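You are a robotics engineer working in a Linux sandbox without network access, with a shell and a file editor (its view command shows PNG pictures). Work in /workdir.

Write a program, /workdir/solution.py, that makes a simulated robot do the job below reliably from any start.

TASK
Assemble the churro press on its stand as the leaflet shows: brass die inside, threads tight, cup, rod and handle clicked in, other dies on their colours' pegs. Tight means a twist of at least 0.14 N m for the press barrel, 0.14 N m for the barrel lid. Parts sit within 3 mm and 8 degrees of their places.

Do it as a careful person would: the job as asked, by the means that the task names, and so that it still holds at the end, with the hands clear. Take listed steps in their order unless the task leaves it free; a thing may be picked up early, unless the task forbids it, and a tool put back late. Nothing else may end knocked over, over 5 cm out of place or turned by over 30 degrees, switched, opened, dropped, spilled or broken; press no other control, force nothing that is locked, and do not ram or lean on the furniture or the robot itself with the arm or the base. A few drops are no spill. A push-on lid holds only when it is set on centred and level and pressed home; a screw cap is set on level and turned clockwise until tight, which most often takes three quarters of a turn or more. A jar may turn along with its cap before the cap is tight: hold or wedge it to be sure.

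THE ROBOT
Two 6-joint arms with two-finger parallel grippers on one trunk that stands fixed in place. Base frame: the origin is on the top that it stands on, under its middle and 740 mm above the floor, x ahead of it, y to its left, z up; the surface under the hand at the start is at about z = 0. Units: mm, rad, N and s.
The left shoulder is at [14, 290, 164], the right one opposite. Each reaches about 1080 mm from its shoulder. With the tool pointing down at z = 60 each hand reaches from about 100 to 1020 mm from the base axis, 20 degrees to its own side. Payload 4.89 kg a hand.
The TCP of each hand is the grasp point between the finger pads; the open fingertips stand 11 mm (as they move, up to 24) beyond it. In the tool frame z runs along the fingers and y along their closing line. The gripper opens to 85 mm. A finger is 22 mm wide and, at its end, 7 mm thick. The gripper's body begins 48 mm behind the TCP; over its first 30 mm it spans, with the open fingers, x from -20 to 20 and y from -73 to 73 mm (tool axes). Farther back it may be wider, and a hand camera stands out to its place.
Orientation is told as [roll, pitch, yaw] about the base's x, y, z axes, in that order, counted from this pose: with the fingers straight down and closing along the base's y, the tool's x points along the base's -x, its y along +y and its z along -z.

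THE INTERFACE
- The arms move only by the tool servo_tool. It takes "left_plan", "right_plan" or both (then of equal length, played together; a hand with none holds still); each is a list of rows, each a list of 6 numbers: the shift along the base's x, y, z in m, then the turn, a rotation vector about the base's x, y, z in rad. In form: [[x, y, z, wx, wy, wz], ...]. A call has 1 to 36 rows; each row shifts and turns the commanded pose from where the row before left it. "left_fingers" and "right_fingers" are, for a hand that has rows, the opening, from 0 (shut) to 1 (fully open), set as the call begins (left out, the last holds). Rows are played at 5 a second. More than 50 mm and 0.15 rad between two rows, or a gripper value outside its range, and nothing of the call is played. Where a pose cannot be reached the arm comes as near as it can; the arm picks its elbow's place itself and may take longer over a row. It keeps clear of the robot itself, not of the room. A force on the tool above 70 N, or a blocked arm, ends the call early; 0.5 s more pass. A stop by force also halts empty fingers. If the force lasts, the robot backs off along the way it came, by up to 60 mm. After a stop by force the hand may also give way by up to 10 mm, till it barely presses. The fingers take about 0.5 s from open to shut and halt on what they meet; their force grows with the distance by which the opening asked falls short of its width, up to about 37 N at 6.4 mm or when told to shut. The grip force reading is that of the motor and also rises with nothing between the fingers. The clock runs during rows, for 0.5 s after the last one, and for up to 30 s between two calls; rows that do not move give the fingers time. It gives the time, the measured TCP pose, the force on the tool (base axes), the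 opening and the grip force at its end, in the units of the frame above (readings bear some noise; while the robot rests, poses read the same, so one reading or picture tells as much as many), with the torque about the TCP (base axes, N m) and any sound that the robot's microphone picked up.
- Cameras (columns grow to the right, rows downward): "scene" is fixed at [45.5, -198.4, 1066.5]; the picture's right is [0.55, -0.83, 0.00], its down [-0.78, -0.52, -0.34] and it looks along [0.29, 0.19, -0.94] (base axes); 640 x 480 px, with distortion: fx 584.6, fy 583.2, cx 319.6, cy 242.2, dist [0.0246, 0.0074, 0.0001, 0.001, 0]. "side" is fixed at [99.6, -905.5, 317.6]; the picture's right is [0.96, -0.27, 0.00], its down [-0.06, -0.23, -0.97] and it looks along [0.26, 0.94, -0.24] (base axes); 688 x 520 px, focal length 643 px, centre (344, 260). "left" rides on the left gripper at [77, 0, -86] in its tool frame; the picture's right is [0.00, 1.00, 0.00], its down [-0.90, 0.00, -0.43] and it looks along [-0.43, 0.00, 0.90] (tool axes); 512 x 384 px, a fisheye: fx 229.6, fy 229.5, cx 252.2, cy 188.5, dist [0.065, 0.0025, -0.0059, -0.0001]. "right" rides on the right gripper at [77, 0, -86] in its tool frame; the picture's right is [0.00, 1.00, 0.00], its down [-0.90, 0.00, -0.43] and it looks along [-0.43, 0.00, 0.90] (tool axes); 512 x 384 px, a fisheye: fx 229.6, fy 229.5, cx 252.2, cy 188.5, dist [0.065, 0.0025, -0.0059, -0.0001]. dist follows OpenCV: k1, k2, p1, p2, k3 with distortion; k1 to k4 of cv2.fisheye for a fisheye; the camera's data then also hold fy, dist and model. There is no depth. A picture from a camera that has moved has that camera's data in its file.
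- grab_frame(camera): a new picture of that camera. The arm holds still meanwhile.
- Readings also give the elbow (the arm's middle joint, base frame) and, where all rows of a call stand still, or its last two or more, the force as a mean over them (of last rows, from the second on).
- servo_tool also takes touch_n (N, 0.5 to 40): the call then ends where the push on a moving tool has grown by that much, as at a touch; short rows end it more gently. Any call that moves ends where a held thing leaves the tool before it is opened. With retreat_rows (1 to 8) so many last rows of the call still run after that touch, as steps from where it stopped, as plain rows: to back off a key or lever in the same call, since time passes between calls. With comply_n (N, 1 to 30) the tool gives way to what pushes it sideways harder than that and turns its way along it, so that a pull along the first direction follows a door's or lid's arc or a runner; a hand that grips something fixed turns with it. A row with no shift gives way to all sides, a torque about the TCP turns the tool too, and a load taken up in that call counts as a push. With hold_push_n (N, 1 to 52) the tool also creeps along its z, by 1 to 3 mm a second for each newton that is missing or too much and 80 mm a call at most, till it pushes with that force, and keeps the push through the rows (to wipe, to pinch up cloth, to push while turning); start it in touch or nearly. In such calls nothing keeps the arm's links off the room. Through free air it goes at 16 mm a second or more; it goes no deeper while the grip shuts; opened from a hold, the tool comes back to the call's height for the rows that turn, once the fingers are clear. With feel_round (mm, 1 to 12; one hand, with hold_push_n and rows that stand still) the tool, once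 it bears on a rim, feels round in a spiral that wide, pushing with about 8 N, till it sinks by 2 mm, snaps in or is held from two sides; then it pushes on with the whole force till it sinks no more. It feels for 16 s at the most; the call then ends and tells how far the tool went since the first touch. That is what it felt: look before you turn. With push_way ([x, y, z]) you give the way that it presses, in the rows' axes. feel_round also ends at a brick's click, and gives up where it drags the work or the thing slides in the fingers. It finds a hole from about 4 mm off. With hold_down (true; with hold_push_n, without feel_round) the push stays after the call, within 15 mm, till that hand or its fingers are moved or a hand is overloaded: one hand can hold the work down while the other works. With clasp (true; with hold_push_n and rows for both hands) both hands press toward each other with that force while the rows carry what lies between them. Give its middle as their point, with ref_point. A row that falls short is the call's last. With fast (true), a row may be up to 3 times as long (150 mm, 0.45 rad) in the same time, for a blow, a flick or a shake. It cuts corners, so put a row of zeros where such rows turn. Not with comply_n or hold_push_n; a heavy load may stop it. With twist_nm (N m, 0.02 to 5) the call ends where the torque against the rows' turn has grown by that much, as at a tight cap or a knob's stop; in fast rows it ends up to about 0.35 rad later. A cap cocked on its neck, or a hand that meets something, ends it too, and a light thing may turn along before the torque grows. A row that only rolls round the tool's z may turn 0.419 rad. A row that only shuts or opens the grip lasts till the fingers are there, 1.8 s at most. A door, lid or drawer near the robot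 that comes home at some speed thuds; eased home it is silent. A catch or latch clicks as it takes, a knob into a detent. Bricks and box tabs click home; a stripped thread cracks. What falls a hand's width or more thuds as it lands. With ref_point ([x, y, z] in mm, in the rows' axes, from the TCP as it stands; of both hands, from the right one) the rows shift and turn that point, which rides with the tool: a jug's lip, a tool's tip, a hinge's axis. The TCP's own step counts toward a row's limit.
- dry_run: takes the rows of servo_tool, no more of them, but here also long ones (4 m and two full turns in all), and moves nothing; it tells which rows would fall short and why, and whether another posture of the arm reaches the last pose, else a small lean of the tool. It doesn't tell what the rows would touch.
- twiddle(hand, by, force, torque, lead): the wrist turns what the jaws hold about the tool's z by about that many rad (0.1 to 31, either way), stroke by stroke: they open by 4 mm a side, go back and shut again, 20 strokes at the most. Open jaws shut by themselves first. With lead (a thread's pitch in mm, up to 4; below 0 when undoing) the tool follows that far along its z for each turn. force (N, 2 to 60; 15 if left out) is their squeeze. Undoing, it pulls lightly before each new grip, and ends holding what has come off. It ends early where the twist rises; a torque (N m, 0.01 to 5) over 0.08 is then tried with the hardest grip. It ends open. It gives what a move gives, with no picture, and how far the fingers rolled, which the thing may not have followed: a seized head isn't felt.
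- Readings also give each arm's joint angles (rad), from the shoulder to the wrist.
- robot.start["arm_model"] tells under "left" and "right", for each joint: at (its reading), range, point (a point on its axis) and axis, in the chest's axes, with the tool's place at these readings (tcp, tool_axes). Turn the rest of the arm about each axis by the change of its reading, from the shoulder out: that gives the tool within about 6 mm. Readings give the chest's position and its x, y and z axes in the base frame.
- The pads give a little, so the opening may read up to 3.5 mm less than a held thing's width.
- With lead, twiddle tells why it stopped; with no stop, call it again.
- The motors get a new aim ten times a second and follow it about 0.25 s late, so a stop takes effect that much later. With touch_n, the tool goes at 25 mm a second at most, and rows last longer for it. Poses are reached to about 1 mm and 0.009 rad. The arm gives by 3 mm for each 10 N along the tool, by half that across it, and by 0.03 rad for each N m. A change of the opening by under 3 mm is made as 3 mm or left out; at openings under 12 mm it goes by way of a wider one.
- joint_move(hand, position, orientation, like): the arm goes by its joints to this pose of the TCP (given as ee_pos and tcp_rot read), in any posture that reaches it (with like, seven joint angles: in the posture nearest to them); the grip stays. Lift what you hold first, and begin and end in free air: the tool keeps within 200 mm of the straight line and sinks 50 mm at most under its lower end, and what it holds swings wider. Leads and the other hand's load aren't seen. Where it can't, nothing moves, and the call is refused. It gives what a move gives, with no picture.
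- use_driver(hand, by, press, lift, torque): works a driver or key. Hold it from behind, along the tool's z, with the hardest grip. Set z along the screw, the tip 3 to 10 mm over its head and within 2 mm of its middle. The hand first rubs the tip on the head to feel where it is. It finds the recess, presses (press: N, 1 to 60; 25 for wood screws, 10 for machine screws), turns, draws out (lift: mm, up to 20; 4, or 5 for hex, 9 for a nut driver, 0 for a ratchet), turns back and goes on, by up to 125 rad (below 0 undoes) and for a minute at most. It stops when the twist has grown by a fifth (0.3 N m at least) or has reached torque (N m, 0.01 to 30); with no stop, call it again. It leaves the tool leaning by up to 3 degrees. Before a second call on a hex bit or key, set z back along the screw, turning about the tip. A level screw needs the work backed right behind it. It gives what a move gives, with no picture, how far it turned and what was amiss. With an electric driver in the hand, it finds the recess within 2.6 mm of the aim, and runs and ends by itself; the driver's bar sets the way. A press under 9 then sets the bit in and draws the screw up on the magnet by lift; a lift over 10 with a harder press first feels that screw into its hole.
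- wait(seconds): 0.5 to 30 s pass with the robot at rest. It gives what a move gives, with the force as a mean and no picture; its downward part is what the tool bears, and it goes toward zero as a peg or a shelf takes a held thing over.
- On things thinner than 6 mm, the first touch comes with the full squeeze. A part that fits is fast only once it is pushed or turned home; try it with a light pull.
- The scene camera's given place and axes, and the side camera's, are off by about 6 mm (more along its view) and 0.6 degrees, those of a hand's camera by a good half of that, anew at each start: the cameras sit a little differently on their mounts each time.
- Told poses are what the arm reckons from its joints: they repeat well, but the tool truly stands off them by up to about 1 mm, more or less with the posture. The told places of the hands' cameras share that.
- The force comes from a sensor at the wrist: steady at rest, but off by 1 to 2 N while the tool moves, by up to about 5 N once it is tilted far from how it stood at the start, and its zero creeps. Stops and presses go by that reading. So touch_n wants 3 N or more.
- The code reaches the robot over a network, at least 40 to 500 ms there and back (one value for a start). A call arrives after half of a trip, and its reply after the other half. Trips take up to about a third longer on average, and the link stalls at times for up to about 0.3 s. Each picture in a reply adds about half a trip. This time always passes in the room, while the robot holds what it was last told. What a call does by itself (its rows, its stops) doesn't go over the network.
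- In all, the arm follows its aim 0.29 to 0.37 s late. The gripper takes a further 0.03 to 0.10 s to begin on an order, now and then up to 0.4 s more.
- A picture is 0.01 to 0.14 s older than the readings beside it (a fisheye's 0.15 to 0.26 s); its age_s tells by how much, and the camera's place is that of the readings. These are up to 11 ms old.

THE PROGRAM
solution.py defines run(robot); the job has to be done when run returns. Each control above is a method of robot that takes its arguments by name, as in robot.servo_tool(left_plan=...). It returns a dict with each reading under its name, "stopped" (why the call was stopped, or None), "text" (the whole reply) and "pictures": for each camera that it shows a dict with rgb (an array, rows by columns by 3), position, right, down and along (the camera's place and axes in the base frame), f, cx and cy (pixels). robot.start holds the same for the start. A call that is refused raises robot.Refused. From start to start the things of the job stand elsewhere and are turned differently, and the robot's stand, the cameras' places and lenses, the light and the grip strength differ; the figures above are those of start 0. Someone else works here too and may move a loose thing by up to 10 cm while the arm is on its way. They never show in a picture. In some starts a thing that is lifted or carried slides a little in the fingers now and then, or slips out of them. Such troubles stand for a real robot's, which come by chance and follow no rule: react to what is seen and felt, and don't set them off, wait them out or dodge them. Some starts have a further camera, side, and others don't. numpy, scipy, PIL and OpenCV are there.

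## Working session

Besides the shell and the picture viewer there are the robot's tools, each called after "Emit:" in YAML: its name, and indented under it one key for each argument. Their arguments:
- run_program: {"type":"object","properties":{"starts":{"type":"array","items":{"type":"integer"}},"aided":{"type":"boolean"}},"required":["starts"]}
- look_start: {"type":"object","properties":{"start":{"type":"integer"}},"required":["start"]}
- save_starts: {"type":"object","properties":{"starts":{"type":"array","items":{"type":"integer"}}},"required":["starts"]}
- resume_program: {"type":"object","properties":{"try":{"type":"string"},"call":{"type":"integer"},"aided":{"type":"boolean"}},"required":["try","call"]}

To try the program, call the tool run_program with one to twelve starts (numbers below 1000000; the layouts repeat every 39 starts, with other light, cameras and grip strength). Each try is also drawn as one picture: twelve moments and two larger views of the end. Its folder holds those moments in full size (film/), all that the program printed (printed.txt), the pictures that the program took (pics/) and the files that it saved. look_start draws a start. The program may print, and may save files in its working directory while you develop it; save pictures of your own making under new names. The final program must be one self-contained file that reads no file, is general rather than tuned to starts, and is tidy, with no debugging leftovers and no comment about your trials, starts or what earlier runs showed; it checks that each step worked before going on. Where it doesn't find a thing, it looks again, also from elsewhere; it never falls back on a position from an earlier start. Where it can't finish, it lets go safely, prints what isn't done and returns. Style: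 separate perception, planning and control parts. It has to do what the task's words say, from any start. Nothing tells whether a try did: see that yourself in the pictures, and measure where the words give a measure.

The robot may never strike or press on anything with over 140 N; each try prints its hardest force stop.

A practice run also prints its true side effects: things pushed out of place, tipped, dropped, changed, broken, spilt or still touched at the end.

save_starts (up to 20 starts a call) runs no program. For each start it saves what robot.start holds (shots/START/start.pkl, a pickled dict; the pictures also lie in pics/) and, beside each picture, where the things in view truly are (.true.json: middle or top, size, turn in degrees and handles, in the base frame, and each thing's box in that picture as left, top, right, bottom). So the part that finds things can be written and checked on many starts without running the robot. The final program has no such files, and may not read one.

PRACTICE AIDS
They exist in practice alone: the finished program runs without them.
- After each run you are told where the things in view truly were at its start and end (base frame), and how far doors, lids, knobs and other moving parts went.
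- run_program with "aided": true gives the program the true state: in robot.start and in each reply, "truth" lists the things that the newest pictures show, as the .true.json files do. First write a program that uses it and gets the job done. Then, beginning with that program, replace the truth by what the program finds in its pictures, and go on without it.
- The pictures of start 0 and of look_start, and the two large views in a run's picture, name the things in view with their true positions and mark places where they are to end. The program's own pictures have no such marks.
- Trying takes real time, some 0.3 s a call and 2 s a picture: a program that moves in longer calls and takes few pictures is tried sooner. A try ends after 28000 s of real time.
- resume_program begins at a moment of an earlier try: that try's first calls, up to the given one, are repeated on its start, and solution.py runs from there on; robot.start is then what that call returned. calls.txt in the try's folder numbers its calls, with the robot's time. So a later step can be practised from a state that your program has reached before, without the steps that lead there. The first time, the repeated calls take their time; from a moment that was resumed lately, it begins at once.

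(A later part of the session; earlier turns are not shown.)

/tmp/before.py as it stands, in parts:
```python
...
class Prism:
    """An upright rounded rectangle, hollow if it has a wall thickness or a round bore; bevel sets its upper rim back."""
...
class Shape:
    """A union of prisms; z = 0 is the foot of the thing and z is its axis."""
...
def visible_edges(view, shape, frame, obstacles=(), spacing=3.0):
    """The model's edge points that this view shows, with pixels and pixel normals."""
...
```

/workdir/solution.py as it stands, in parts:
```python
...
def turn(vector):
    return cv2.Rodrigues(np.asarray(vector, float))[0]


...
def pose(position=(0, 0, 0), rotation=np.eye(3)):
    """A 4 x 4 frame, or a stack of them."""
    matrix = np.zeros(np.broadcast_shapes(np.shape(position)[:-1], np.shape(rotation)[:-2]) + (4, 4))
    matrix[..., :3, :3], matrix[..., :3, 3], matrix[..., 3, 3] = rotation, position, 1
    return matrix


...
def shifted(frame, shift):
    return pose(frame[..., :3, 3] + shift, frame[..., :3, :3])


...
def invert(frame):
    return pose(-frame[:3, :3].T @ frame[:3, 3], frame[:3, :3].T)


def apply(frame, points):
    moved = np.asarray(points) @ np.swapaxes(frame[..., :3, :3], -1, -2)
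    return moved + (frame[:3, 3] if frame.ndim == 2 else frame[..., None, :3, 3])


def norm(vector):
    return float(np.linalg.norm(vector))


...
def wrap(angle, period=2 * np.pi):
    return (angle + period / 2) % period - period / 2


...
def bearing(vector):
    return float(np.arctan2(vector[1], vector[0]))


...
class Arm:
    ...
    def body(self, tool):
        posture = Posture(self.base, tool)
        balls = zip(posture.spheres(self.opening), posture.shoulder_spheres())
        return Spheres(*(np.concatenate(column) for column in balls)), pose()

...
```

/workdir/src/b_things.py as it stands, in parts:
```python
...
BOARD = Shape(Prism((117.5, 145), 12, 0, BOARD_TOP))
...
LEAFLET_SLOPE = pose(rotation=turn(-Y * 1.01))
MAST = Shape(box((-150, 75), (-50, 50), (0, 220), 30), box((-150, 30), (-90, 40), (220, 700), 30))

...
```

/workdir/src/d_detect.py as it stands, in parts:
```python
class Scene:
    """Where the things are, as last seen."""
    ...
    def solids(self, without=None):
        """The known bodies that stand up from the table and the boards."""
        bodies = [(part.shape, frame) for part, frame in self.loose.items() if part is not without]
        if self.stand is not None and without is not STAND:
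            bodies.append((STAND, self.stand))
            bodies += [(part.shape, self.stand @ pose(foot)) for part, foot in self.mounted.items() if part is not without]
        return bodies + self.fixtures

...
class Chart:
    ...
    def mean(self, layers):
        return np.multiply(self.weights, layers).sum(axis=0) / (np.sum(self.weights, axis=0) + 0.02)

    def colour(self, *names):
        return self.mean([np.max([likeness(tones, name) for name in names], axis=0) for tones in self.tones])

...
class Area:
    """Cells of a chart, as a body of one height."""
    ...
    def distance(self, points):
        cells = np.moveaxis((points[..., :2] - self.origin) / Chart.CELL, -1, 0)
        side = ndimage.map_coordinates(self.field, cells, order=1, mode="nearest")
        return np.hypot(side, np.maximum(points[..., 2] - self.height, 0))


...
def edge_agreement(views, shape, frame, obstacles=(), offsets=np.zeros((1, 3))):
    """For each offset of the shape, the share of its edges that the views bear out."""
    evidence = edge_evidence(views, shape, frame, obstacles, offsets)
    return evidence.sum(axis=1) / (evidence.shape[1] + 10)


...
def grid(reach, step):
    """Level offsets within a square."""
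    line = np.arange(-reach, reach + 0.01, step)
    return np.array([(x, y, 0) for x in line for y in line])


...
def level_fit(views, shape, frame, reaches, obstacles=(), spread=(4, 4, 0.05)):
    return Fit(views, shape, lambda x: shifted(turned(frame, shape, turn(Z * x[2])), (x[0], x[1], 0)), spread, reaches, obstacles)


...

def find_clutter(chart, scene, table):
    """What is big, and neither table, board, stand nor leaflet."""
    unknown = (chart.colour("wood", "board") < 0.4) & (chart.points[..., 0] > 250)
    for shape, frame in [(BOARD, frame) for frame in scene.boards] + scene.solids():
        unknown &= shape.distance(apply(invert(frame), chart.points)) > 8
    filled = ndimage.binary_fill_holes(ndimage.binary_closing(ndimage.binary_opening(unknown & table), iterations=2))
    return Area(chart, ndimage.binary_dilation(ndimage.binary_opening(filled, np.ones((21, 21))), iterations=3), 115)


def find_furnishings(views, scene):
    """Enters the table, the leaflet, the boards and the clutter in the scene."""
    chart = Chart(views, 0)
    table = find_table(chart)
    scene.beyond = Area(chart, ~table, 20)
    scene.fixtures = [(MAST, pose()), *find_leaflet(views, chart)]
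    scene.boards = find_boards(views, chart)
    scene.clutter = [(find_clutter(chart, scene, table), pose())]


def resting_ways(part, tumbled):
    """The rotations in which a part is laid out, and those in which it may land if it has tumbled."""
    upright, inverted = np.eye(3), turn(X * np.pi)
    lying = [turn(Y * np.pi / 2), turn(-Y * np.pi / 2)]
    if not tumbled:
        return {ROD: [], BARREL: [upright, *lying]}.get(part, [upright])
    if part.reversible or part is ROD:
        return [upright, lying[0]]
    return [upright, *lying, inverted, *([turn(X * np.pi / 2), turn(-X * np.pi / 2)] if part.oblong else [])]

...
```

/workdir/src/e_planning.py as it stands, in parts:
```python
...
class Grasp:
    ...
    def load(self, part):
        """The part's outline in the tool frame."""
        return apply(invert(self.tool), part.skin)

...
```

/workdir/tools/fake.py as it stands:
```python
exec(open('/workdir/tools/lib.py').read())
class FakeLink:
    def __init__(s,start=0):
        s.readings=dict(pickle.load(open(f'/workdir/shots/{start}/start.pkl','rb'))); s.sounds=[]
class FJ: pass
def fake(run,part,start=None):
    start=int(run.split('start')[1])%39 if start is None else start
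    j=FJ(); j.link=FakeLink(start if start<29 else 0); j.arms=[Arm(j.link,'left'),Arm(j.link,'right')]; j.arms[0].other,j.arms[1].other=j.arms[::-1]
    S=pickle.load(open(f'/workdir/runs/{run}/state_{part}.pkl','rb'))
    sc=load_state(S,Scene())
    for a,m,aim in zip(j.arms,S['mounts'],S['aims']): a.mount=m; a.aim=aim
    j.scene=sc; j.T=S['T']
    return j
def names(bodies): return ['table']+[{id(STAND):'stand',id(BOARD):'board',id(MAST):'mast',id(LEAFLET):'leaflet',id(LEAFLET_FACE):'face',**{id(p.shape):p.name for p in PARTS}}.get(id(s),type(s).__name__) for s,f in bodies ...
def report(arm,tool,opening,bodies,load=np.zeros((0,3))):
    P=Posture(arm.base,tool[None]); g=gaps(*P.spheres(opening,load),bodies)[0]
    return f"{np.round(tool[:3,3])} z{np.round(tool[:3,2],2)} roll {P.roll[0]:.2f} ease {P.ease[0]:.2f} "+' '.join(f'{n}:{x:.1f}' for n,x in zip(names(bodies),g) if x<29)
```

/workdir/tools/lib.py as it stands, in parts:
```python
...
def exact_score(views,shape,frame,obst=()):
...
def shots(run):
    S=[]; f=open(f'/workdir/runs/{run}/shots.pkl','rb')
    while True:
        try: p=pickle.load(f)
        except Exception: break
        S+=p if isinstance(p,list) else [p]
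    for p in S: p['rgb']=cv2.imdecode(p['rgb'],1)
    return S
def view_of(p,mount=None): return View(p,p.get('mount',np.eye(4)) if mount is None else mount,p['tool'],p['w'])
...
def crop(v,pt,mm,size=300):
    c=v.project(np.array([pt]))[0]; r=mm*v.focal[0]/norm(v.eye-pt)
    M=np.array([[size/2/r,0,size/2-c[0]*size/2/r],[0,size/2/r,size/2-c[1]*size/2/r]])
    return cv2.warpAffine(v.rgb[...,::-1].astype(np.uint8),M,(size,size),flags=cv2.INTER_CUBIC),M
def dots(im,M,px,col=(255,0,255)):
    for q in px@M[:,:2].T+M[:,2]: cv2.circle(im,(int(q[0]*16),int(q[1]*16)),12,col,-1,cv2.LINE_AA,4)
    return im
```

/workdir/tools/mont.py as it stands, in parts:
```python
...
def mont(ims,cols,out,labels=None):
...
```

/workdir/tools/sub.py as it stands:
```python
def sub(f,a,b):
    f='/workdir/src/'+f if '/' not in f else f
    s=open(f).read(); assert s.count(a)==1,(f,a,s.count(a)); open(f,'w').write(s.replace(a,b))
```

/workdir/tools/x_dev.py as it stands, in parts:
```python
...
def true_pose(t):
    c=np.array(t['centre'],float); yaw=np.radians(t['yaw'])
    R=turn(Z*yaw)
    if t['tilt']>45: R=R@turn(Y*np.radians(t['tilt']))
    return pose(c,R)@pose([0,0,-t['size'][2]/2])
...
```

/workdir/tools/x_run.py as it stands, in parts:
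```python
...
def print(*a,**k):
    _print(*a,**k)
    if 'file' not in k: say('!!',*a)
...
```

```bash
cd /workdir; cat > tools/t41.py <<'E'
exec(open('/workdir/tools/fake.py').read())
for f in sorted(glob.glob('/workdir/runs/0[23][259]_*/state_cup.pkl')):
    run=f.split('/')[-2]
    last=sorted(glob.glob(f'/workdir/runs/{run}/state_*.pkl'),key=os.path.getmtime)[-1]
    T=pickle.load(open(last,'rb'))['T']
    b=T.get('washing basin'); s=T.get('yellow t-shirt'); l=T.get('churro press leaflet')
    print(run,b and (b['centre'],b['size'],b['yaw']),s and (s['centre'],s.get('size')),l and l['centre'], [k for k in T if k not in TRUE_NAMES and not any(w in k for w in('basin','shirt','leaflet','board','stand'))])
E
python3 tools/t41.py
```

```text
022_start10 ([605.0, 425.0, 30.0], [290.0, 220.0, 60.0], -90.0) ([608.0, 435.0, 36.0], None) [635.0, -79.0, 133.0] []
022_start16 ([609.0, 464.0, 30.0], [290.0, 220.0, 60.0], -89.0) ([612.0, 473.0, 36.0], None) [605.0, 14.0, 133.0] ['spacer bead']
022_start2 ([664.0, 459.0, 30.0], [290.0, 220.0, 60.0], -90.0) ([667.0, 468.0, 36.0], None) [651.0, 44.0, 133.0] []
022_start25 ([605.0, 375.0, 30.0], [290.0, 220.0, 60.0], -90.0) ([608.0, 385.0, 36.0], None) [601.0, -31.0, 133.0] []
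022_start3 ([655.0, 425.0, 30.0], [290.0, 220.0, 60.0], -90.0) ([658.0, 435.0, 36.0], None) [681.0, -31.0, 133.0] []
022_start5 ([655.0, 325.0, 30.0], [290.0, 220.0, 60.0], -90.0) ([658.0, 335.0, 36.0], None) [678.0, -56.0, 133.0] []
022_start6 ([614.0, 352.0, 30.0], [290.0, 220.0, 60.0], -89.0) ([617.0, 362.0, 36.0], None) [622.0, -42.0, 133.0] []
022_start7 ([662.0, 421.0, 30.0], [290.0, 220.0, 60.0], -92.0) ([665.0, 430.0, 36.0], None) [657.0, -1.0, 133.0] []
022_start8 ([668.0, 452.0, 30.0], [290.0, 220.0, 60.0], -89.0) ([671.0, 461.0, 36.0], None) [676.0, 9.0, 133.0] []
022_start9 ([670.0, 410.0, 30.0], [290.0, 220.0, 60.0], -90.0) ([673.0, 420.0, 36.0], None) [672.0, 7.0, 133.0] ['upright']
025_start11 ([665.0, 413.0, 30.0], [290.0, 220.0, 60.0], -88.0) ([668.0, 423.0, 36.0], None) [670.0, 20.0, 133.0] []
025_start12 ([605.0, 475.0, 30.0], [290.0, 220.0, 60.0], -90.0) ([608.0, 485.0, 36.0], None) [602.0, -28.0, 133.0] []
025_start13 ([616.0, 414.0, 30.0], [290.0, 220.0, 60.0], -89.0) ([619.0, 423.0, 36.0], None) [627.0, 38.0, 133.0] []
025_start14 ([614.0, 366.0, 30.0], [290.0, 220.0, 60.0], -92.0) ([617.0, 375.0, 36.0], None) [624.0, -43.0, 133.0] []
025_start15 ([605.0, 475.0, 30.0], [290.0, 220.0, 60.0], -90.0) ([608.0, 484.0, 36.0], None) [590.0, 96.0, 133.0] []
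025_start17 ([614.0, 485.0, 30.0], [290.0, 220.0, 60.0], -92.0) ([617.0, 494.0, 36.0], None) [608.0, 31.0, 133.0] []
025_start18 ([657.0, 526.0, 30.0], [290.0, 220.0, 60.0], -90.0) ([661.0, 536.0, 36.0], None) [677.0, 126.0, 133.0] ['mould lid']
025_start19 ([655.0, 375.0, 30.0], [290.0, 220.0, 60.0], -90.0) ([658.0, 385.0, 36.0], None) [676.0, -15.0, 133.0] ['spacer bead']
025_start20 ([655.0, 425.0, 30.0], [290.0, 220.0, 60.0], -90.0) ([658.0, 435.0, 36.0], None) [648.0, 41.0, 133.0] []
025_start21 ([605.0, 425.0, 30.0], [290.0, 220.0, 60.0], -90.0) ([608.0, 435.0, 36.0], None) [595.0, 30.0, 133.0] ['mould lid', 'grip stud', 'cat puzzle base']
029_start40 ([664.0, 441.0, 30.0], [290.0, 220.0, 60.0], -92.0) ([668.0, 450.0, 36.0], None) [657.0, -7.0, 133.0] []
029_start44 ([655.0, 325.0, 30.0], [290.0, 220.0, 60.0], -90.0) ([658.0, 335.0, 36.0], None) [678.0, -56.0, 133.0] []
029_start48 ([670.0, 411.0, 30.0], [290.0, 220.0, 60.0], -90.0) ([673.0, 420.0, 36.0], None) [672.0, 7.0, 133.0] []
029_start49 ([605.0, 425.0, 30.0], [290.0, 220.0, 60.0], -90.0) ([608.0, 435.0, 36.0], None) [635.0, -79.0, 133.0] []
029_start57 ([657.0, 526.0, 30.0], [290.0, 220.0, 60.0], -90.0) ([661.0, 536.0, 36.0], None) [677.0, 126.0, 133.0] []
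029_start61 ([665.0, 427.0, 30.0], [290.0, 220.0, 60.0], -90.0) ([668.0, 436.0, 36.0], None) [651.0, -52.0, 133.0] []
029_start62 ([663.0, 337.0, 30.0], [290.0, 220.0, 60.0], -87.0) ([666.0, 347.0, 36.0], None) [670.0, -80.0, 133.0] []
029_start63 ([666.0, 416.0, 30.0], [290.0, 220.0, 60.0], -91.0) ([670.0, 425.0, 36.0], None) [675.0, 30.0, 133.0] []
029_start64 ([605.0, 375.0, 30.0], [290.0, 220.0, 60.0], -90.0) ([608.0, 385.0, 36.0], None) [601.0, -31.0, 133.0] []
029_start65 ([670.0, 308.0, 30.0], [290.0, 220.0, 60.0], -89.0) ([673.0, 318.0, 36.0], None) [635.0, -121.0, 133.0] []
029_start66 ([614.0, 493.0, 30.0], [290.0, 220.0, 60.0], -90.0) ([618.0, 502.0, 36.0], None) [615.0, 33.0, 133.0] []
029_start67 ([655.0, 425.0, 30.0], [290.0, 220.0, 60.0], -90.0) ([658.0, 435.0, 36.0], None) [653.0, -44.0, 133.0] []
039_start41 ([664.0, 459.0, 30.0], [290.0, 220.0, 60.0], -90.0) ([667.0, 468.0, 36.0], None) [651.0, 44.0, 133.0] []
039_start42 ([655.0, 425.0, 30.0], [290.0, 220.0, 60.0], -90.0) ([658.0, 435.0, 36.0], None) [681.0, -31.0, 133.0] []
039_start43 ([610.0, 368.0, 30.0], [290.0, 220.0, 60.0], -91.0) ([613.0, 378.0, 36.0], None) [635.0, -20.0, 133.0] ['ham cradle']
039_start45 ([614.0, 352.0, 30.0], [290.0, 220.0, 60.0], -89.0) ([617.0, 362.0, 36.0], None) [622.0, -42.0, 133.0] []
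039_start46 ([662.0, 421.0, 30.0], [290.0, 220.0, 60.0], -92.0) ([665.0, 430.0, 36.0], None) [657.0, -1.0, 133.0] []
039_start47 ([668.0, 452.0, 30.0], [290.0, 220.0, 60.0], -89.0) ([671.0, 461.0, 36.0], None) [676.0, 9.0, 133.0] []
039_start50 ([665.0, 414.0, 30.0], [290.0, 220.0, 60.0], -88.0) ([668.0, 423.0, 36.0], None) [670.0, 20.0, 133.0] []
039_start51 ([605.0, 475.0, 30.0], [290.0, 220.0, 60.0], -90.0) ([608.0, 485.0, 36.0], None) [602.0, -28.0, 133.0] []
039_start52 ([615.0, 414.0, 30.0], [290.0, 220.0, 60.0], -89.0) ([618.0, 423.0, 36.0], None) [627.0, 39.0, 133.0] []
039_start53 ([614.0, 366.0, 30.0], [290.0, 220.0, 60.0], -92.0) ([617.0, 375.0, 36.0], None) [624.0, -43.0, 133.0] ['ham cradle', 'mould lid']
039_start54 ([605.0, 475.0, 30.0], [290.0, 220.0, 60.0], -90.0) ([608.0, 484.0, 36.0], None) [590.0, 96.0, 133.0] []
039_start55 ([609.0, 464.0, 30.0], [290.0, 220.0, 60.0], -89.0) ([612.0, 474.0, 36.0], None) [605.0, 14.0, 133.0] []
```

```bash
cd /workdir; cat > tools/t42.py <<'E'
exec(open('/workdir/tools/fake.py').read())
for run in ('022_start16','025_start21','039_start53'):
    last=sorted(glob.glob(f'/workdir/runs/{run}/state_*.pkl'),key=os.path.getmtime)[-1]
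    T=pickle.load(open(last,'rb'))['T']
    print(run,[(k,t['centre']) for k,t in T.items() if k not in TRUE_NAMES and not any(w in k for w in('basin','shirt','leaflet','board','stand'))])
ims=[]
B=Shape(Prism((145,110),20,0,60,wall=6))
for run in ('039_start41','039_start53','029_start65'):
    j=fake(run,'cup'); S=shots(run)
    b=S[-1]['truth']['washing basin']; P=true_pose(b)
    for p in S[:4]:
        if p['side']!='left': continue
        v=view_of(p,j.arms[0].mount)
        im=v.rgb[...,::-1].astype(np.uint8).copy()
        for q in visible_edges(v,B,P,spacing=5)[1]: cv2.circle(im,(int(q[0]*16),int(q[1]*16)),12,(255,0,255),-1,cv2.LINE_AA,4)
        ims.append(im)
mont(ims,4,'view/a.jpg')
E
python3 tools/t42.py
```

```text
022_start16 [('spacer bead', [450.0, 550.0, -187.0])]
025_start21 [('mould lid', [445.0, -362.0, -186.0]), ('grip stud', [270.0, -450.0, -179.0]), ('cat puzzle base', [175.0, -10.0, -347.0])]
039_start53 [('ham cradle', [150.0, -495.0, -174.0]), ('mould lid', [445.0, -502.0, -186.0])]
```

View /workdir/view/a.jpg

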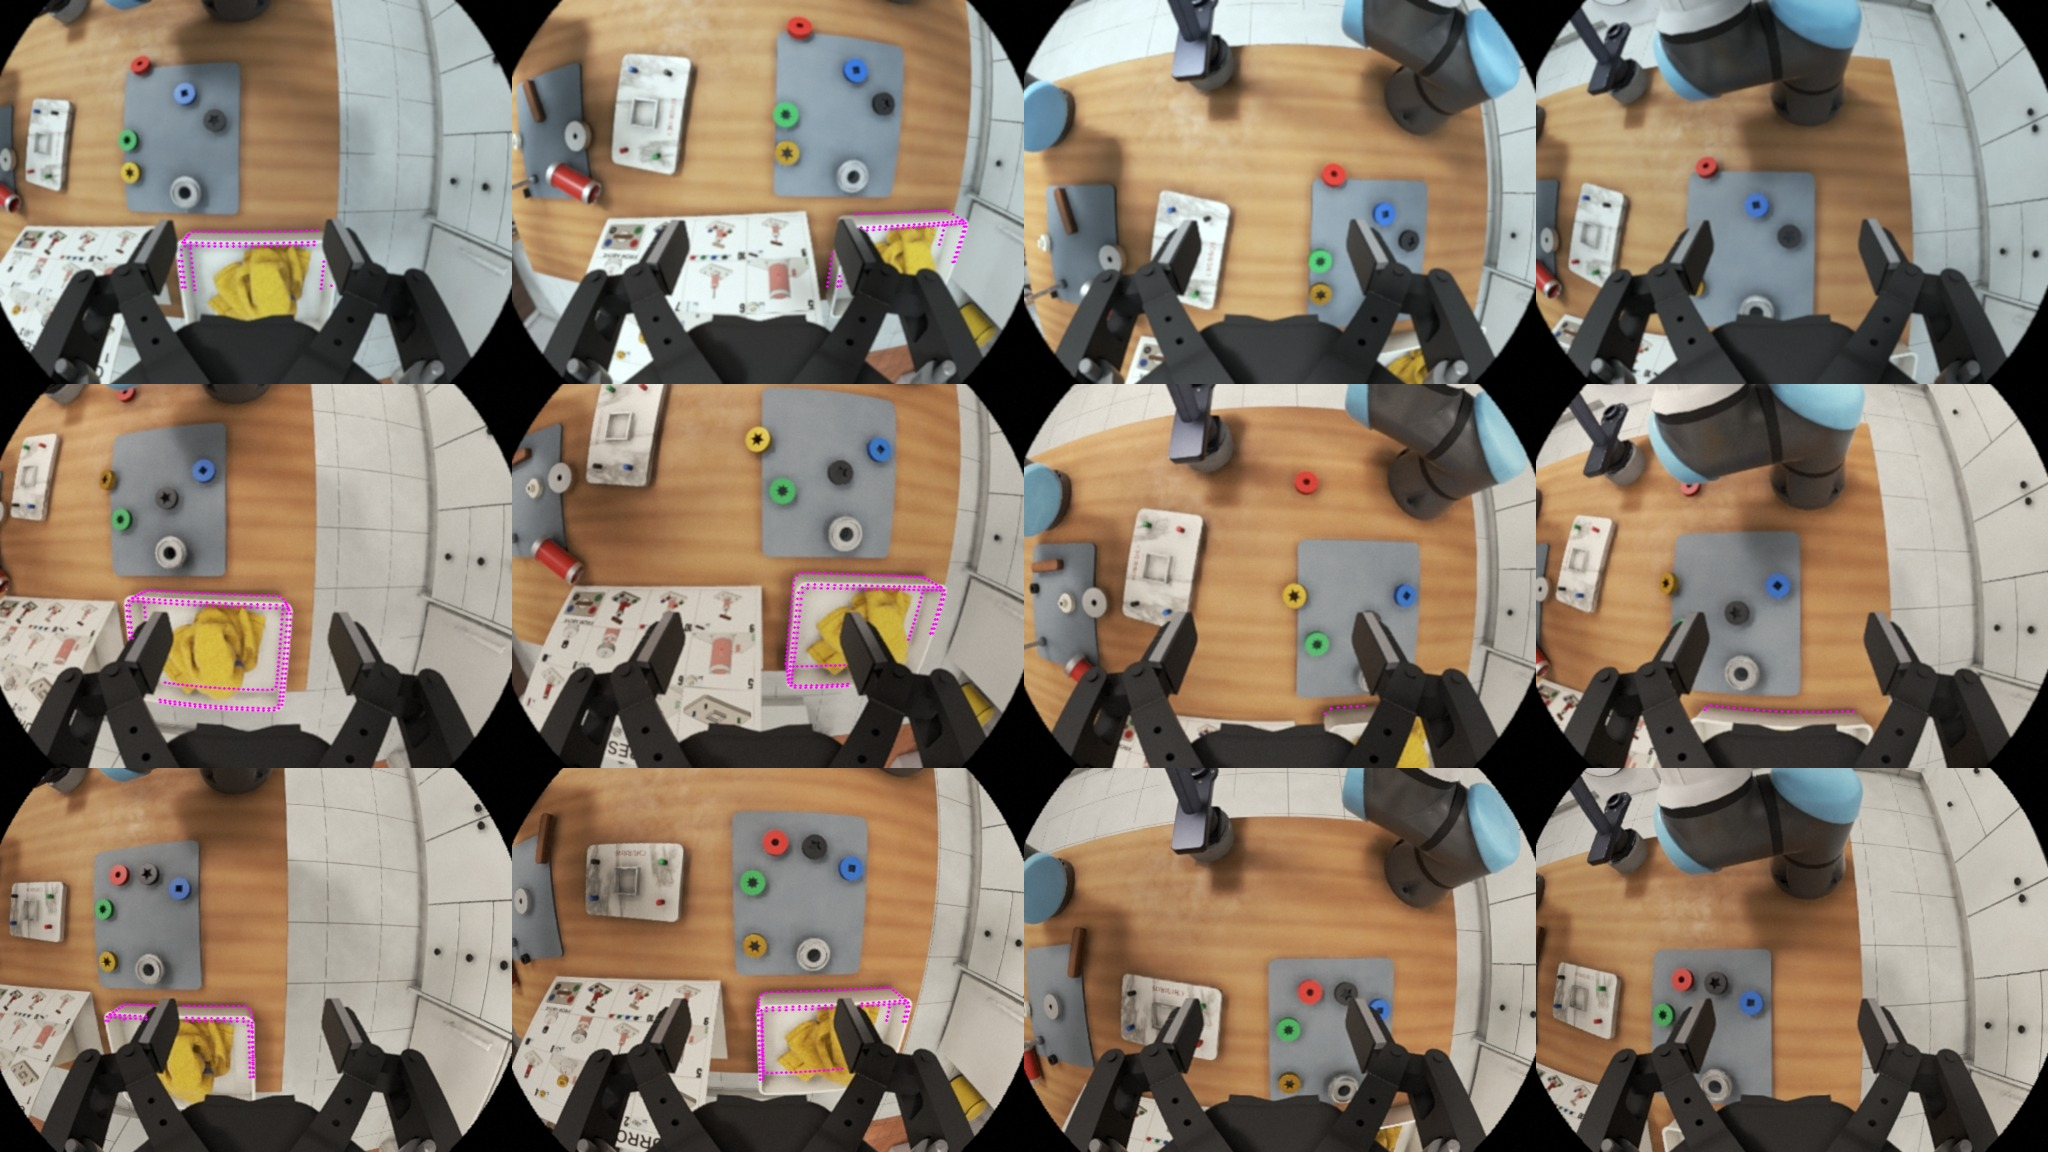

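```bash
cd /workdir; cp solution.py old/solution_041.py; cp -r src old/src_041; cat tools/sub.py; cat tools/t_survey.py | head -50; python3 - <<'E'
import sys; sys.path.insert(0,'/workdir/tools')
from sub import sub
sub('b_things.py','''MAST = Shape(''','''BASIN_WALL = Shape(Prism((145, 110), 20, 0, 60, wall=6))
BASIN = Shape(Prism((147, 112), 20, 0, 62), Prism((130, 100), 20, 0, 85))   # with the washing in it
MAST = Shape(''')
sub('d_detect.py','''def find_clutter(chart, scene, table):
    """What is big, and neither table, board, stand nor leaflet."""
    unknown = (chart.colour("wood", "board") < 0.4) & (chart.points[..., 0] > 250)
    for shape, frame in [(BOARD, frame) for frame in scene.boards] + scene.solids():
        unknown &= shape.distance(apply(invert(frame), chart.points)) > 8
    filled = ndimage.binary_fill_holes(ndimage.binary_closing(ndimage.binary_opening(unknown & table), iterations=2))
    return Area(chart, ndimage.binary_dilation(ndimage.binary_opening(filled, np.ones((21, 21))), iterations=3), 115)


def find_furnishings(views, scene):
    """Enters the table, the leaflet, the boards and the clutter in the scene."""
''','''def find_clutter(chart, scene, table):
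    """The cells of what is big, and neither table, board nor a known body."""
    unknown = (chart.colour("wood", "board") < 0.4) & (chart.points[..., 0] > 250)
    for shape, frame in [(BOARD, frame) for frame in scene.boards] + scene.solids():
        unknown &= shape.distance(apply(invert(frame), chart.points)) > 8
    filled = ndimage.binary_fill_holes(ndimage.binary_closing(ndimage.binary_opening(unknown & table), iterations=2))
    return ndimage.binary_dilation(ndimage.binary_opening(filled, np.ones((21, 21))), iterations=3)


def find_basin(views, chart, clutter):
    """The body of the washing basin, if that is what the biggest piece of clutter turns out to be."""
    if not clutter.any():
        return []
    labels = ndimage.label(clutter)[0]
    middle = chart.points[labels == np.bincount(labels[clutter]).argmax()].mean(axis=0)
    near, offsets, best = sorted(views, key=lambda view: norm(view.eye - middle))[:4], grid(72, 4), (-1, None)
    for yaw in np.arange(-0.12, 0.121, 0.04):
        frame = pose(middle, turn(Z * (np.pi / 2 + yaw)))
        agreement = edge_agreement(near, BASIN_WALL, frame, offsets=offsets)
        best = max(best, (agreement.max(), shifted(frame, offsets[agreement.argmax()])), key=lambda pair: pair[0])
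    fit = level_fit(near, BASIN_WALL, best[1], (4, 3, 2))
    print("basin", round(best[0], 2), round(fit.support, 2), fit.pose[:2, 3] - middle[:2], end=" ")
    return [(BASIN, fit.pose)] if fit.support > 0.3 else []


def find_furnishings(views, scene):
    """Enters the table, the leaflet, the boards, the basin and any other clutter in the scene."""
''')
sub('d_detect.py','''    scene.clutter = [(find_clutter(chart, scene, table), pose())]
''','''    scene.fixtures += find_basin(views, chart, find_clutter(chart, scene, table))
    scene.clutter = [(Area(chart, find_clutter(chart, scene, table), 115), pose())]
''')
E
cat > tools/t43.py <<'E'
exec(open('/workdir/tools/fake.py').read())
runs=[f.split('/')[-2] for f in sorted(glob.glob('/workdir/runs/0[23][259]_*/state_cup.pkl'))]
for run in runs[int(sys.argv[1])::2]:
    j=fake(run,'cup'); S=shots(run); b=S[-1]['truth']['washing basin']
    for cal in (0,1):
        views=[view_of(p,j.arms[p['side']=='right'].mount if cal else None) for p in S[:8]]
        sc=Scene(); sc.stand=j.scene.stand; t=time.process_time()
        print(run,cal,end=' ')
        find_furnishings(views,sc)
        B=[f for s,f in sc.fixtures if s is BASIN]
        print(B and (B[0][:2,3]-b['centre'][:2],round(np.degrees(wrap(bearing(B[0][:3,0])-np.radians(b['yaw']),np.pi)),1)),'rest',(sc.clutter[0][0].field==0).sum(),f'{time.process_time()-t:.1f}s',flush=True)
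E
export OMP_NUM_THREADS=1 OPENBLAS_NUM_THREADS=1; python3 tools/t43.py 0 > /tmp/a0.txt 2>&1 & python3 tools/t43.py 1 > /tmp/a1.txt 2>&1; wait; cat /tmp/a0.txt /tmp/a1.txt | sort
```

```text
def sub(f,a,b):
    f='/workdir/src/'+f if '/' not in f else f
    s=open(f).read(); assert s.count(a)==1,(f,a,s.count(a)); open(f,'w').write(s.replace(a,b))
exec(open('/workdir/tools/lib.py').read())
def prepare(run):
    S=shots(run); T=[p for p in S if p['tag'].startswith('cal')][-1]['truth']; ts=true_scene(T); sc=Scene()
    P=[p for p in S if p['tag'] in('survey','calhigh')]; V=[view_of(p,np.eye(4)) for p in P]
    SV=[v for v,p in zip(V,P) if p['tag']=='survey']
    t=time.time(); sc.stand=find_stand(SV,sc); out=f"{run} stand {(sc.stand-ts.stand)[:2,3]} {np.degrees(wrap(bearing(sc.stand[:3,0])-bearing(ts.stand[:3,0]))):.1f} {time.time()-t:.1f}s"
    M={}
    for side in('left','right'): M[side],f=calibrate([v for v,p in zip(V,P) if p['side']==side],sc.stand)
    sc.stand=f.pose
    t=time.time(); ch=Chart(SV,0); lf=find_leaflet(SV,ch); sc.fixtures+=lf; sc.boards=find_boards(SV,ch); table=find_table(ch); sc.beyond=Area(ch,~table,20); sc.clutter=[(find_clutter(ch,sc,table),pose())]
    out+=f" leaflet {(lf[0][1]-ts.fixtures[1][1])[:2,3]} {np.degrees(wrap(bearing(lf[0][1][:3,0])-bearing(ts.fixtures[1][1][:3,0]))):.1f} boards "+' '.join(f"{min(norm((b-q)[:2,3]) for q in ts.boards):.1f}" for b in sc.boards)+f' {time.time()-t:.1f}s'
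    print(out); return S,T,sc,SV,M,ch,ts
if __name__=='__main__':
  ims=[]
  for run in sys.argv[1:]:
    S,T,sc,SV,M,ch,ts=prepare(run)
    im=(255*np.dstack([ch.colour('board')+.4*(sc.beyond.field==0),.5*(sc.clutter[0][0].field==0),ch.colour('wood')]).clip(0,1)).astype(np.uint8)
    for s,f in ts.clutter+ts.fixtures[1:2]: im[np.abs(s.distance(apply(invert(f),ch.points+Z*1.5))-2)<2]=255
    ims.append(im[::-1,::-1])
    t=time.time(); out=[]; find_parts(SV,sc,PARTS)
    for k,tr in T.items():
        part=TRUE_NAMES.get(k)
        if part: out.append(f"{short(part)} {sc.ratings[part]:.2f} {err(part,sc.loose[part],tr)}" if part in sc.loose else k+' NONE')
    print('   ',' | '.join(out),f'{time.time()-t:.1f}s',flush=True)
  mont([cv2.resize(i,None,fx=2,fy=2) for i in ims],2,'view/a.jpg')
022_start10 0 basin 0.54 0.54 [ -9.56 -17.11] (array([-5.06,  2.49]), np.float64(-0.1)) rest 0 2.4s
022_start10 1 basin 0.55 0.66 [ -3.35 -15.24] (array([2.27, 3.16]), np.float64(0.0)) rest 0 2.4s
022_start16 0 basin 0.53 0.46 [ -8.32 -27.42] (array([-3.54, -0.72]), np.float64(-1.4)) rest 0 2.3s
022_start16 1 basin 0.52 0.55 [ -8.82 -31.05] (array([-3.37, -3.12]), np.float64(0.4)) rest 0 2.3s
022_start2 0 basin 0.54 0.54 [  1.52 -11.06] (array([0.32, 2.  ]), np.float64(-0.6)) rest 0 2.2s
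022_start2 1 basin 0.54 0.42 [ 1.47 -8.18] (array([-0.99, -0.58]), np.float64(-2.3)) rest 0 2.3s
022_start25 0 basin 0.53 0.54 [-15.69  -4.76] (array([-2.07,  1.53]), np.float64(-0.1)) rest 0 2.2s
022_start25 1 basin 0.55 0.66 [-4.72 -5.69] (array([2.83, 2.93]), np.float64(-0.0)) rest 0 2.4s
022_start3 0 basin 0.53 0.52 [ -5.   -17.08] (array([-6.61,  3.81]), np.float64(-0.0)) rest 0 2.2s
022_start3 1 basin 0.52 0.61 [-0.06 -9.48] (array([2.48, 2.25]), np.float64(-0.1)) rest 0 2.3s
022_start5 0 basin 0.52 0.57 [-7.78 -5.76] (array([-7.41, -8.63]), np.float64(0.0)) rest 0 2.3s
022_start5 1 basin 0.59 0.66 [ -9.52 -13.65] (array([-3.6 , -2.86]), np.float64(0.1)) rest 684 2.2s
022_start6 0 basin 0.59 0.56 [-7.87 -2.05] (array([-7.11,  4.06]), np.float64(-0.1)) rest 0 2.4s
022_start6 1 basin 0.6 0.35 [-4.52 -7.45] (array([-1.79, -2.09]), np.float64(-1.7)) rest 0 2.4s
022_start7 0 basin 0.59 0.62 [-3.07 -9.55] (array([-2.45,  1.26]), np.float64(-0.2)) rest 0 2.3s
022_start7 1 basin 0.59 0.63 [-3.85 -9.1 ] (array([-3.96,  2.28]), np.float64(0.2)) rest 0 2.3s
022_start8 0 basin 0.55 0.4 [ -3.34 -12.53] (array([-9.82,  2.28]), np.float64(-1.9)) rest 0 2.2s
022_start8 1 basin 0.52 0.39 [ -3.11 -12.62] (array([-7.23, -0.87]), np.float64(-1.8)) rest 0 2.2s
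022_start9 0 basin 0.61 0.66 [-1.05 -8.07] (array([-5.74, -1.29]), np.float64(-0.2)) rest 0 2.3s
022_start9 1 basin 0.62 0.69 [ 0.54 -7.93] (array([-3.98,  2.64]), np.float64(-0.1)) rest 0 2.2s
025_start11 0 basin 0.57 0.4 [-3.76 -3.09] (array([1.09, 1.1 ]), np.float64(-2.6)) rest 0 2.2s
025_start11 1 basin 0.52 0.55 [ 2.32 -1.57] (array([2.56, 3.19]), np.float64(-0.4)) rest 0 2.3s
025_start12 0 basin 0.57 0.63 [-14.4  -17.82] (array([-5.5 , -2.75]), np.float64(-0.3)) rest 0 2.3s
025_start12 1 basin 0.59 0.6 [-11.57 -20.52] (array([-3.82, -2.86]), np.float64(-0.1)) rest 0 2.2s
025_start13 0 basin 0.54 0.58 [ -7.47 -12.78] (array([-5.57,  4.82]), np.float64(-0.3)) rest 0 2.3s
025_start13 1 basin 0.53 0.57 [-5.83 -5.89] (array([-2.99,  2.31]), np.float64(-0.3)) rest 0 2.3s
025_start14 0 basin 0.55 0.53 [ -5.89 -10.2 ] (array([-8.1 , -2.72]), np.float64(0.2)) rest 0 2.2s
025_start14 1 basin 0.54 0.31 [-4.47 -8.83] (array([-2.5, -2.2]), np.float64(-1.4)) rest 0 2.3s
025_start15 0 basin 0.52 0.48 [ -9.08 -16.79] (array([-2.24, -0.63]), np.float64(-0.3)) rest 0 2.4s
025_start15 1 basin 0.5 0.49 [-12.68 -19.06] (array([-4.1 , -3.56]), np.float64(-0.0)) rest 0 2.7s
025_start17 0 basin 0.49 0.46 [-10.02 -17.54] (array([-5.6 , -5.07]), np.float64(-0.3)) rest 0 2.2s
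025_start17 1 basin 0.52 0.53 [ -7.1  -15.23] (array([-4.02, -4.28]), np.float64(-0.4)) rest 0 2.3s
025_start18 0 basin 0.59 0.56 [-5.28 -4.66] (array([-3.33, -6.67]), np.float64(-1.1)) rest 0 2.5s
025_start18 1 basin 0.57 0.63 [-5.89 -3.48] (array([-2.94, -2.81]), np.float64(-0.0)) rest 0 2.2s
025_start19 0 basin 0.58 0.6 [-2.79 -4.83] (array([-2.46,  3.49]), np.float64(-0.0)) rest 0 2.1s
025_start19 1 basin 0.57 0.61 [-0.08 -5.25] (array([1.63, 3.67]), np.float64(0.1)) rest 0 2.1s
025_start20 0 basin 0.55 0.62 [-7.45 -2.24] (array([-1.89,  1.94]), np.float64(-0.3)) rest 0 2.2s
025_start20 1 basin 0.55 0.59 [-6.8  -3.29] (array([-3.39,  2.78]), np.float64(-0.0)) rest 0 2.3s
025_start21 0 basin 0.54 0.57 [-10.77  -6.06] (array([-1.97,  0.07]), np.float64(-0.2)) rest 0 2.3s
025_start21 1 basin 0.56 0.63 [-12.67  -6.31] (array([-3.93,  2.8 ]), np.float64(0.0)) rest 0 2.3s
029_start40 0 basin 0.53 0.59 [  0.46 -11.14] (array([ 1.71, -0.55]), np.float64(0.1)) rest 0 2.3s
029_start40 1 basin 0.47 0.36 [  0.23 -13.6 ] (array([-1.18,  0.96]), np.float64(-2.3)) rest 0 2.3s
029_start44 0 basin 0.59 0.69 [ 0.4  -4.45] (array([ 4.37, -1.98]), np.float64(0.3)) rest 0 2.3s
029_start44 1 basin 0.58 0.65 [-6.22 -3.27] (array([-3.61, -2.53]), np.float64(0.0)) rest 0 2.2s
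029_start48 0 basin 0.57 0.42 [ -2.87 -10.72] (array([-6.81, -4.99]), np.float64(-0.8)) rest 0 2.3s
029_start48 1 basin 0.53 0.47 [ -5.44 -13.82] (array([-9.98, -4.21]), np.float64(0.2)) rest 0 2.4s
029_start49 0 basin 0.6 0.63 [-12.05 -17.07] (array([-7.58,  0.75]), np.float64(-0.2)) rest 0 2.5s
029_start49 1 basin 0.64 0.66 [ -8.68 -15.95] (array([-4.22,  2.81]), np.float64(-0.1)) rest 0 2.5s
029_start57 0 basin 0.57 0.56 [-3.82 -3.18] (array([ 0.34, -2.38]), np.float64(-0.7)) rest 0 2.1s
029_start57 1 basin 0.55 0.64 [-5.34 -3.58] (array([-2.86, -2.7 ]), np.float64(-0.1)) rest 0 2.3s
029_start61 0 basin 0.6 0.61 [ -9.29 -10.48] (array([-13.18,  -0.28]), np.float64(0.5)) rest 0 2.3s
029_start61 1 basin 0.59 0.59 [ -1.9  -10.96] (array([-3.61,  2.97]), np.float64(0.3)) rest 0 2.4s
029_start62 0 basin 0.52 0.6 [-2.52  1.4 ] (array([-3.15, -0.67]), np.float64(0.0)) rest 0 2.1s
029_start62 1 basin 0.54 0.61 [-2.88 -0.04] (array([-3.61,  3.82]), np.float64(0.0)) rest 0 2.3s
029_start63 0 basin 0.57 0.44 [ -6.94 -22.67] (array([-7.35,  0.82]), np.float64(-2.5)) rest 0 2.2s
029_start63 1 basin 0.55 0.44 [-3.44 -4.99] (array([-3.89,  0.96]), np.float64(-1.5)) rest 0 2.3s
029_start64 0 basin 0.55 0.48 [-12.12  -4.65] (array([-5.05,  4.8 ]), np.float64(-0.0)) rest 0 2.3s
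029_start64 1 basin 0.53 0.52 [-10.25 -12.  ] (array([-4.03, -3.63]), np.float64(-0.1)) rest 0 2.4s
029_start65 0 basin 0.57 0.62 [ 1.07 -2.82] (array([-2.37, -5.42]), np.float64(-0.4)) rest 0 2.1s
029_start65 1 basin 0.58 0.62 [0.39 4.69] (array([-4.35,  3.14]), np.float64(-0.4)) rest 0 2.3s
029_start66 0 basin 0.48 0.59 [ -7.34 -11.14] (array([-4.63, -5.86]), np.float64(-0.0)) rest 0 2.4s
029_start66 1 basin 0.47 0.56 [ -6.31 -11.46] (array([-3.15, -3.38]), np.float64(0.2)) rest 0 2.3s
029_start67 0 basin 0.53 0.46 [-4.97 -9.55] (array([-2.78,  0.69]), np.float64(0.2)) rest 0 2.4s
029_start67 1 basin 0.53 0.65 [  0.61 -10.48] (array([2.61, 2.59]), np.float64(0.0)) rest 0 2.4s
039_start41 0 basin 0.6 0.57 [-3.94 -5.76] (array([-8.13,  1.34]), np.float64(-0.1)) rest 0 2.2s
039_start41 1 basin 0.59 0.57 [-1.47 -5.14] (array([-3.56, -0.42]), np.float64(-0.4)) rest 0 2.3s
039_start42 0 basin 0.58 0.62 [ -0.05 -10.46] (array([2.39, 1.33]), np.float64(-0.4)) rest 0 2.2s
039_start42 1 basin 0.56 0.66 [ -0.48 -10.61] (array([2.13, 2.92]), np.float64(-0.0)) rest 0 2.3s
039_start43 0 basin 0.56 0.51 [-4.75 -4.3 ] (array([1.56, 4.18]), np.float64(-0.6)) rest 0 2.3s
039_start43 1 basin 0.58 0.66 [-2.05 -4.22] (array([2.89, 3.  ]), np.float64(0.1)) rest 0 2.3s
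039_start45 0 basin 0.57 0.55 [-5.83 -3.26] (array([-3.11,  3.35]), np.float64(-0.2)) rest 0 2.4s
039_start45 1 basin 0.58 0.59 [-5.99 -3.  ] (array([-3.07,  2.32]), np.float64(-0.1)) rest 0 2.4s
039_start46 0 basin 0.54 0.52 [-3.18 -9.12] (array([-2.54,  3.26]), np.float64(-0.4)) rest 0 2.2s
039_start46 1 basin 0.52 0.6 [-3.23 -9.  ] (array([-3.25,  3.25]), np.float64(0.4)) rest 0 2.2s
039_start47 0 basin 0.58 0.38 [ -5.9  -23.23] (array([-12.78,  -8.2 ]), np.float64(-0.8)) rest 0 2.2s
039_start47 1 basin 0.56 0.38 [ -2.46 -13.18] (array([-7.18, -1.76]), np.float64(-1.8)) rest 0 2.2s
039_start50 0 basin 0.6 0.41 [-4.98 -2.72] (array([-4.43, -1.92]), np.float64(-1.9)) rest 0 2.1s
039_start50 1 basin 0.56 0.39 [-5.57 -2.23] (array([-4.99,  0.47]), np.float64(-1.6)) rest 0 2.1s
039_start51 0 basin 0.48 0.48 [-14.   -24.24] (array([-4.01, -4.58]), np.float64(-0.3)) rest 0 2.3s
039_start51 1 basin 0.52 0.55 [-11.85 -26.13] (array([-3.66, -2.66]), np.float64(-0.0)) rest 0 2.3s
039_start52 0 basin 0.55 0.5 [-11.22  -6.18] (array([-6.36,  2.23]), np.float64(-0.3)) rest 0 2.2s
039_start52 1 basin 0.56 0.55 [-8.47 -4.81] (array([-3.53,  2.76]), np.float64(-0.2)) rest 0 2.2s
039_start53 0 basin 0.54 0.52 [-7.04 -9.62] (array([-5.26, -4.71]), np.float64(0.2)) rest 0 2.3s
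039_start53 1 basin 0.54 0.53 [-6.98 -9.41] (array([-4.48, -4.07]), np.float64(0.2)) rest 0 2.5s
039_start54 0 basin 0.53 0.58 [-12.22 -19.  ] (array([-3.27, -2.9 ]), np.float64(-0.1)) rest 0 2.4s
039_start54 1 basin 0.55 0.55 [-12.15 -17.78] (array([-3.46, -3.44]), np.float64(-0.1)) rest 0 2.5s
039_start55 0 basin 0.48 0.51 [ -6.93 -24.32] (array([-7.13,  0.83]), np.float64(0.5)) rest 0 2.4s
039_start55 1 basin 0.48 0.51 [ -8.65 -25.34] (array([-3.1 ,  1.96]), np.float64(0.3)) rest 0 2.4s
```

```bash
cd /workdir; cat > tools/t44.py <<'E'
exec(open('/workdir/tools/fake.py').read())
data=[]
for run in ('039_start41','039_start53','029_start65','039_start45','039_start43','025_start14'):
    j=fake(run,'cup'); S=shots(run); P=true_pose(S[-1]['truth']['washing basin'])
    V=[view_of(p,j.arms[0].mount) for p in S if p['side']=='left' and not p['held']]
    V=[v for v in V if norm(v.eye-P[:3,3])<380][:8]
    data.append((V,P))
def make(grow,wall,top,corner,foot): return Shape(Prism((145+grow,110+grow),corner,0,top,wall=wall))
dims=dict(grow=0,wall=6,top=60,corner=20,foot=0)
for it in range(2):
  for k,c in dict(grow=np.arange(-6,6.1,1),wall=np.arange(2,9,.5),top=np.arange(54,67,1),corner=np.arange(8,35,2)).items():
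    s=[np.mean([exact_score(V,make(**{**dims,k:x}),P) for V,P in data]) for x in c]
    dims[k]=float(c[np.argmax(s)]); print(k,dims[k],np.round(s,2))
V,P=data[1]; ims=[]
for v in V[:8]:
    pt=apply(P,(145,-110,30)); im,M=crop(v,pt,70,480); ims.append(dots(im,M,visible_edges(v,make(**dims),P,spacing=3)[1]))
mont(ims,4,'view/a.jpg')
E
python3 tools/t44.py
```

```text
grow 3.0 [2.58 2.83 3.2  3.7  3.7  3.44 3.09 3.11 3.91 4.97 4.71 3.79 3.12]
wall 5.5 [4.11 4.06 4.13 4.29 4.48 4.7  4.91 5.03 4.97 4.74 4.5  4.32 4.19 4.09]
top 60.0 [3.48 3.75 3.9  3.81 4.12 4.72 5.03 4.64 4.01 3.84 3.73 3.52 3.25]
corner 18.0 [4.81 4.84 4.88 4.93 5.   5.04 5.03 5.01 4.99 4.95 4.91 4.89 4.9  4.87]
grow 3.0 [2.57 2.84 3.22 3.73 3.74 3.47 3.15 3.28 4.16 5.04 4.41 3.56 3.04]
wall 5.5 [4.11 4.05 4.12 4.27 4.46 4.67 4.89 5.04 4.99 4.77 4.52 4.33 4.2  4.1 ]
top 60.0 [3.45 3.73 3.87 3.78 4.1  4.71 5.04 4.65 4.   3.82 3.7  3.49 3.21]
corner 18.0 [4.81 4.84 4.88 4.93 5.   5.04 5.03 5.01 4.99 4.95 4.91 4.89 4.9  4.87]
```

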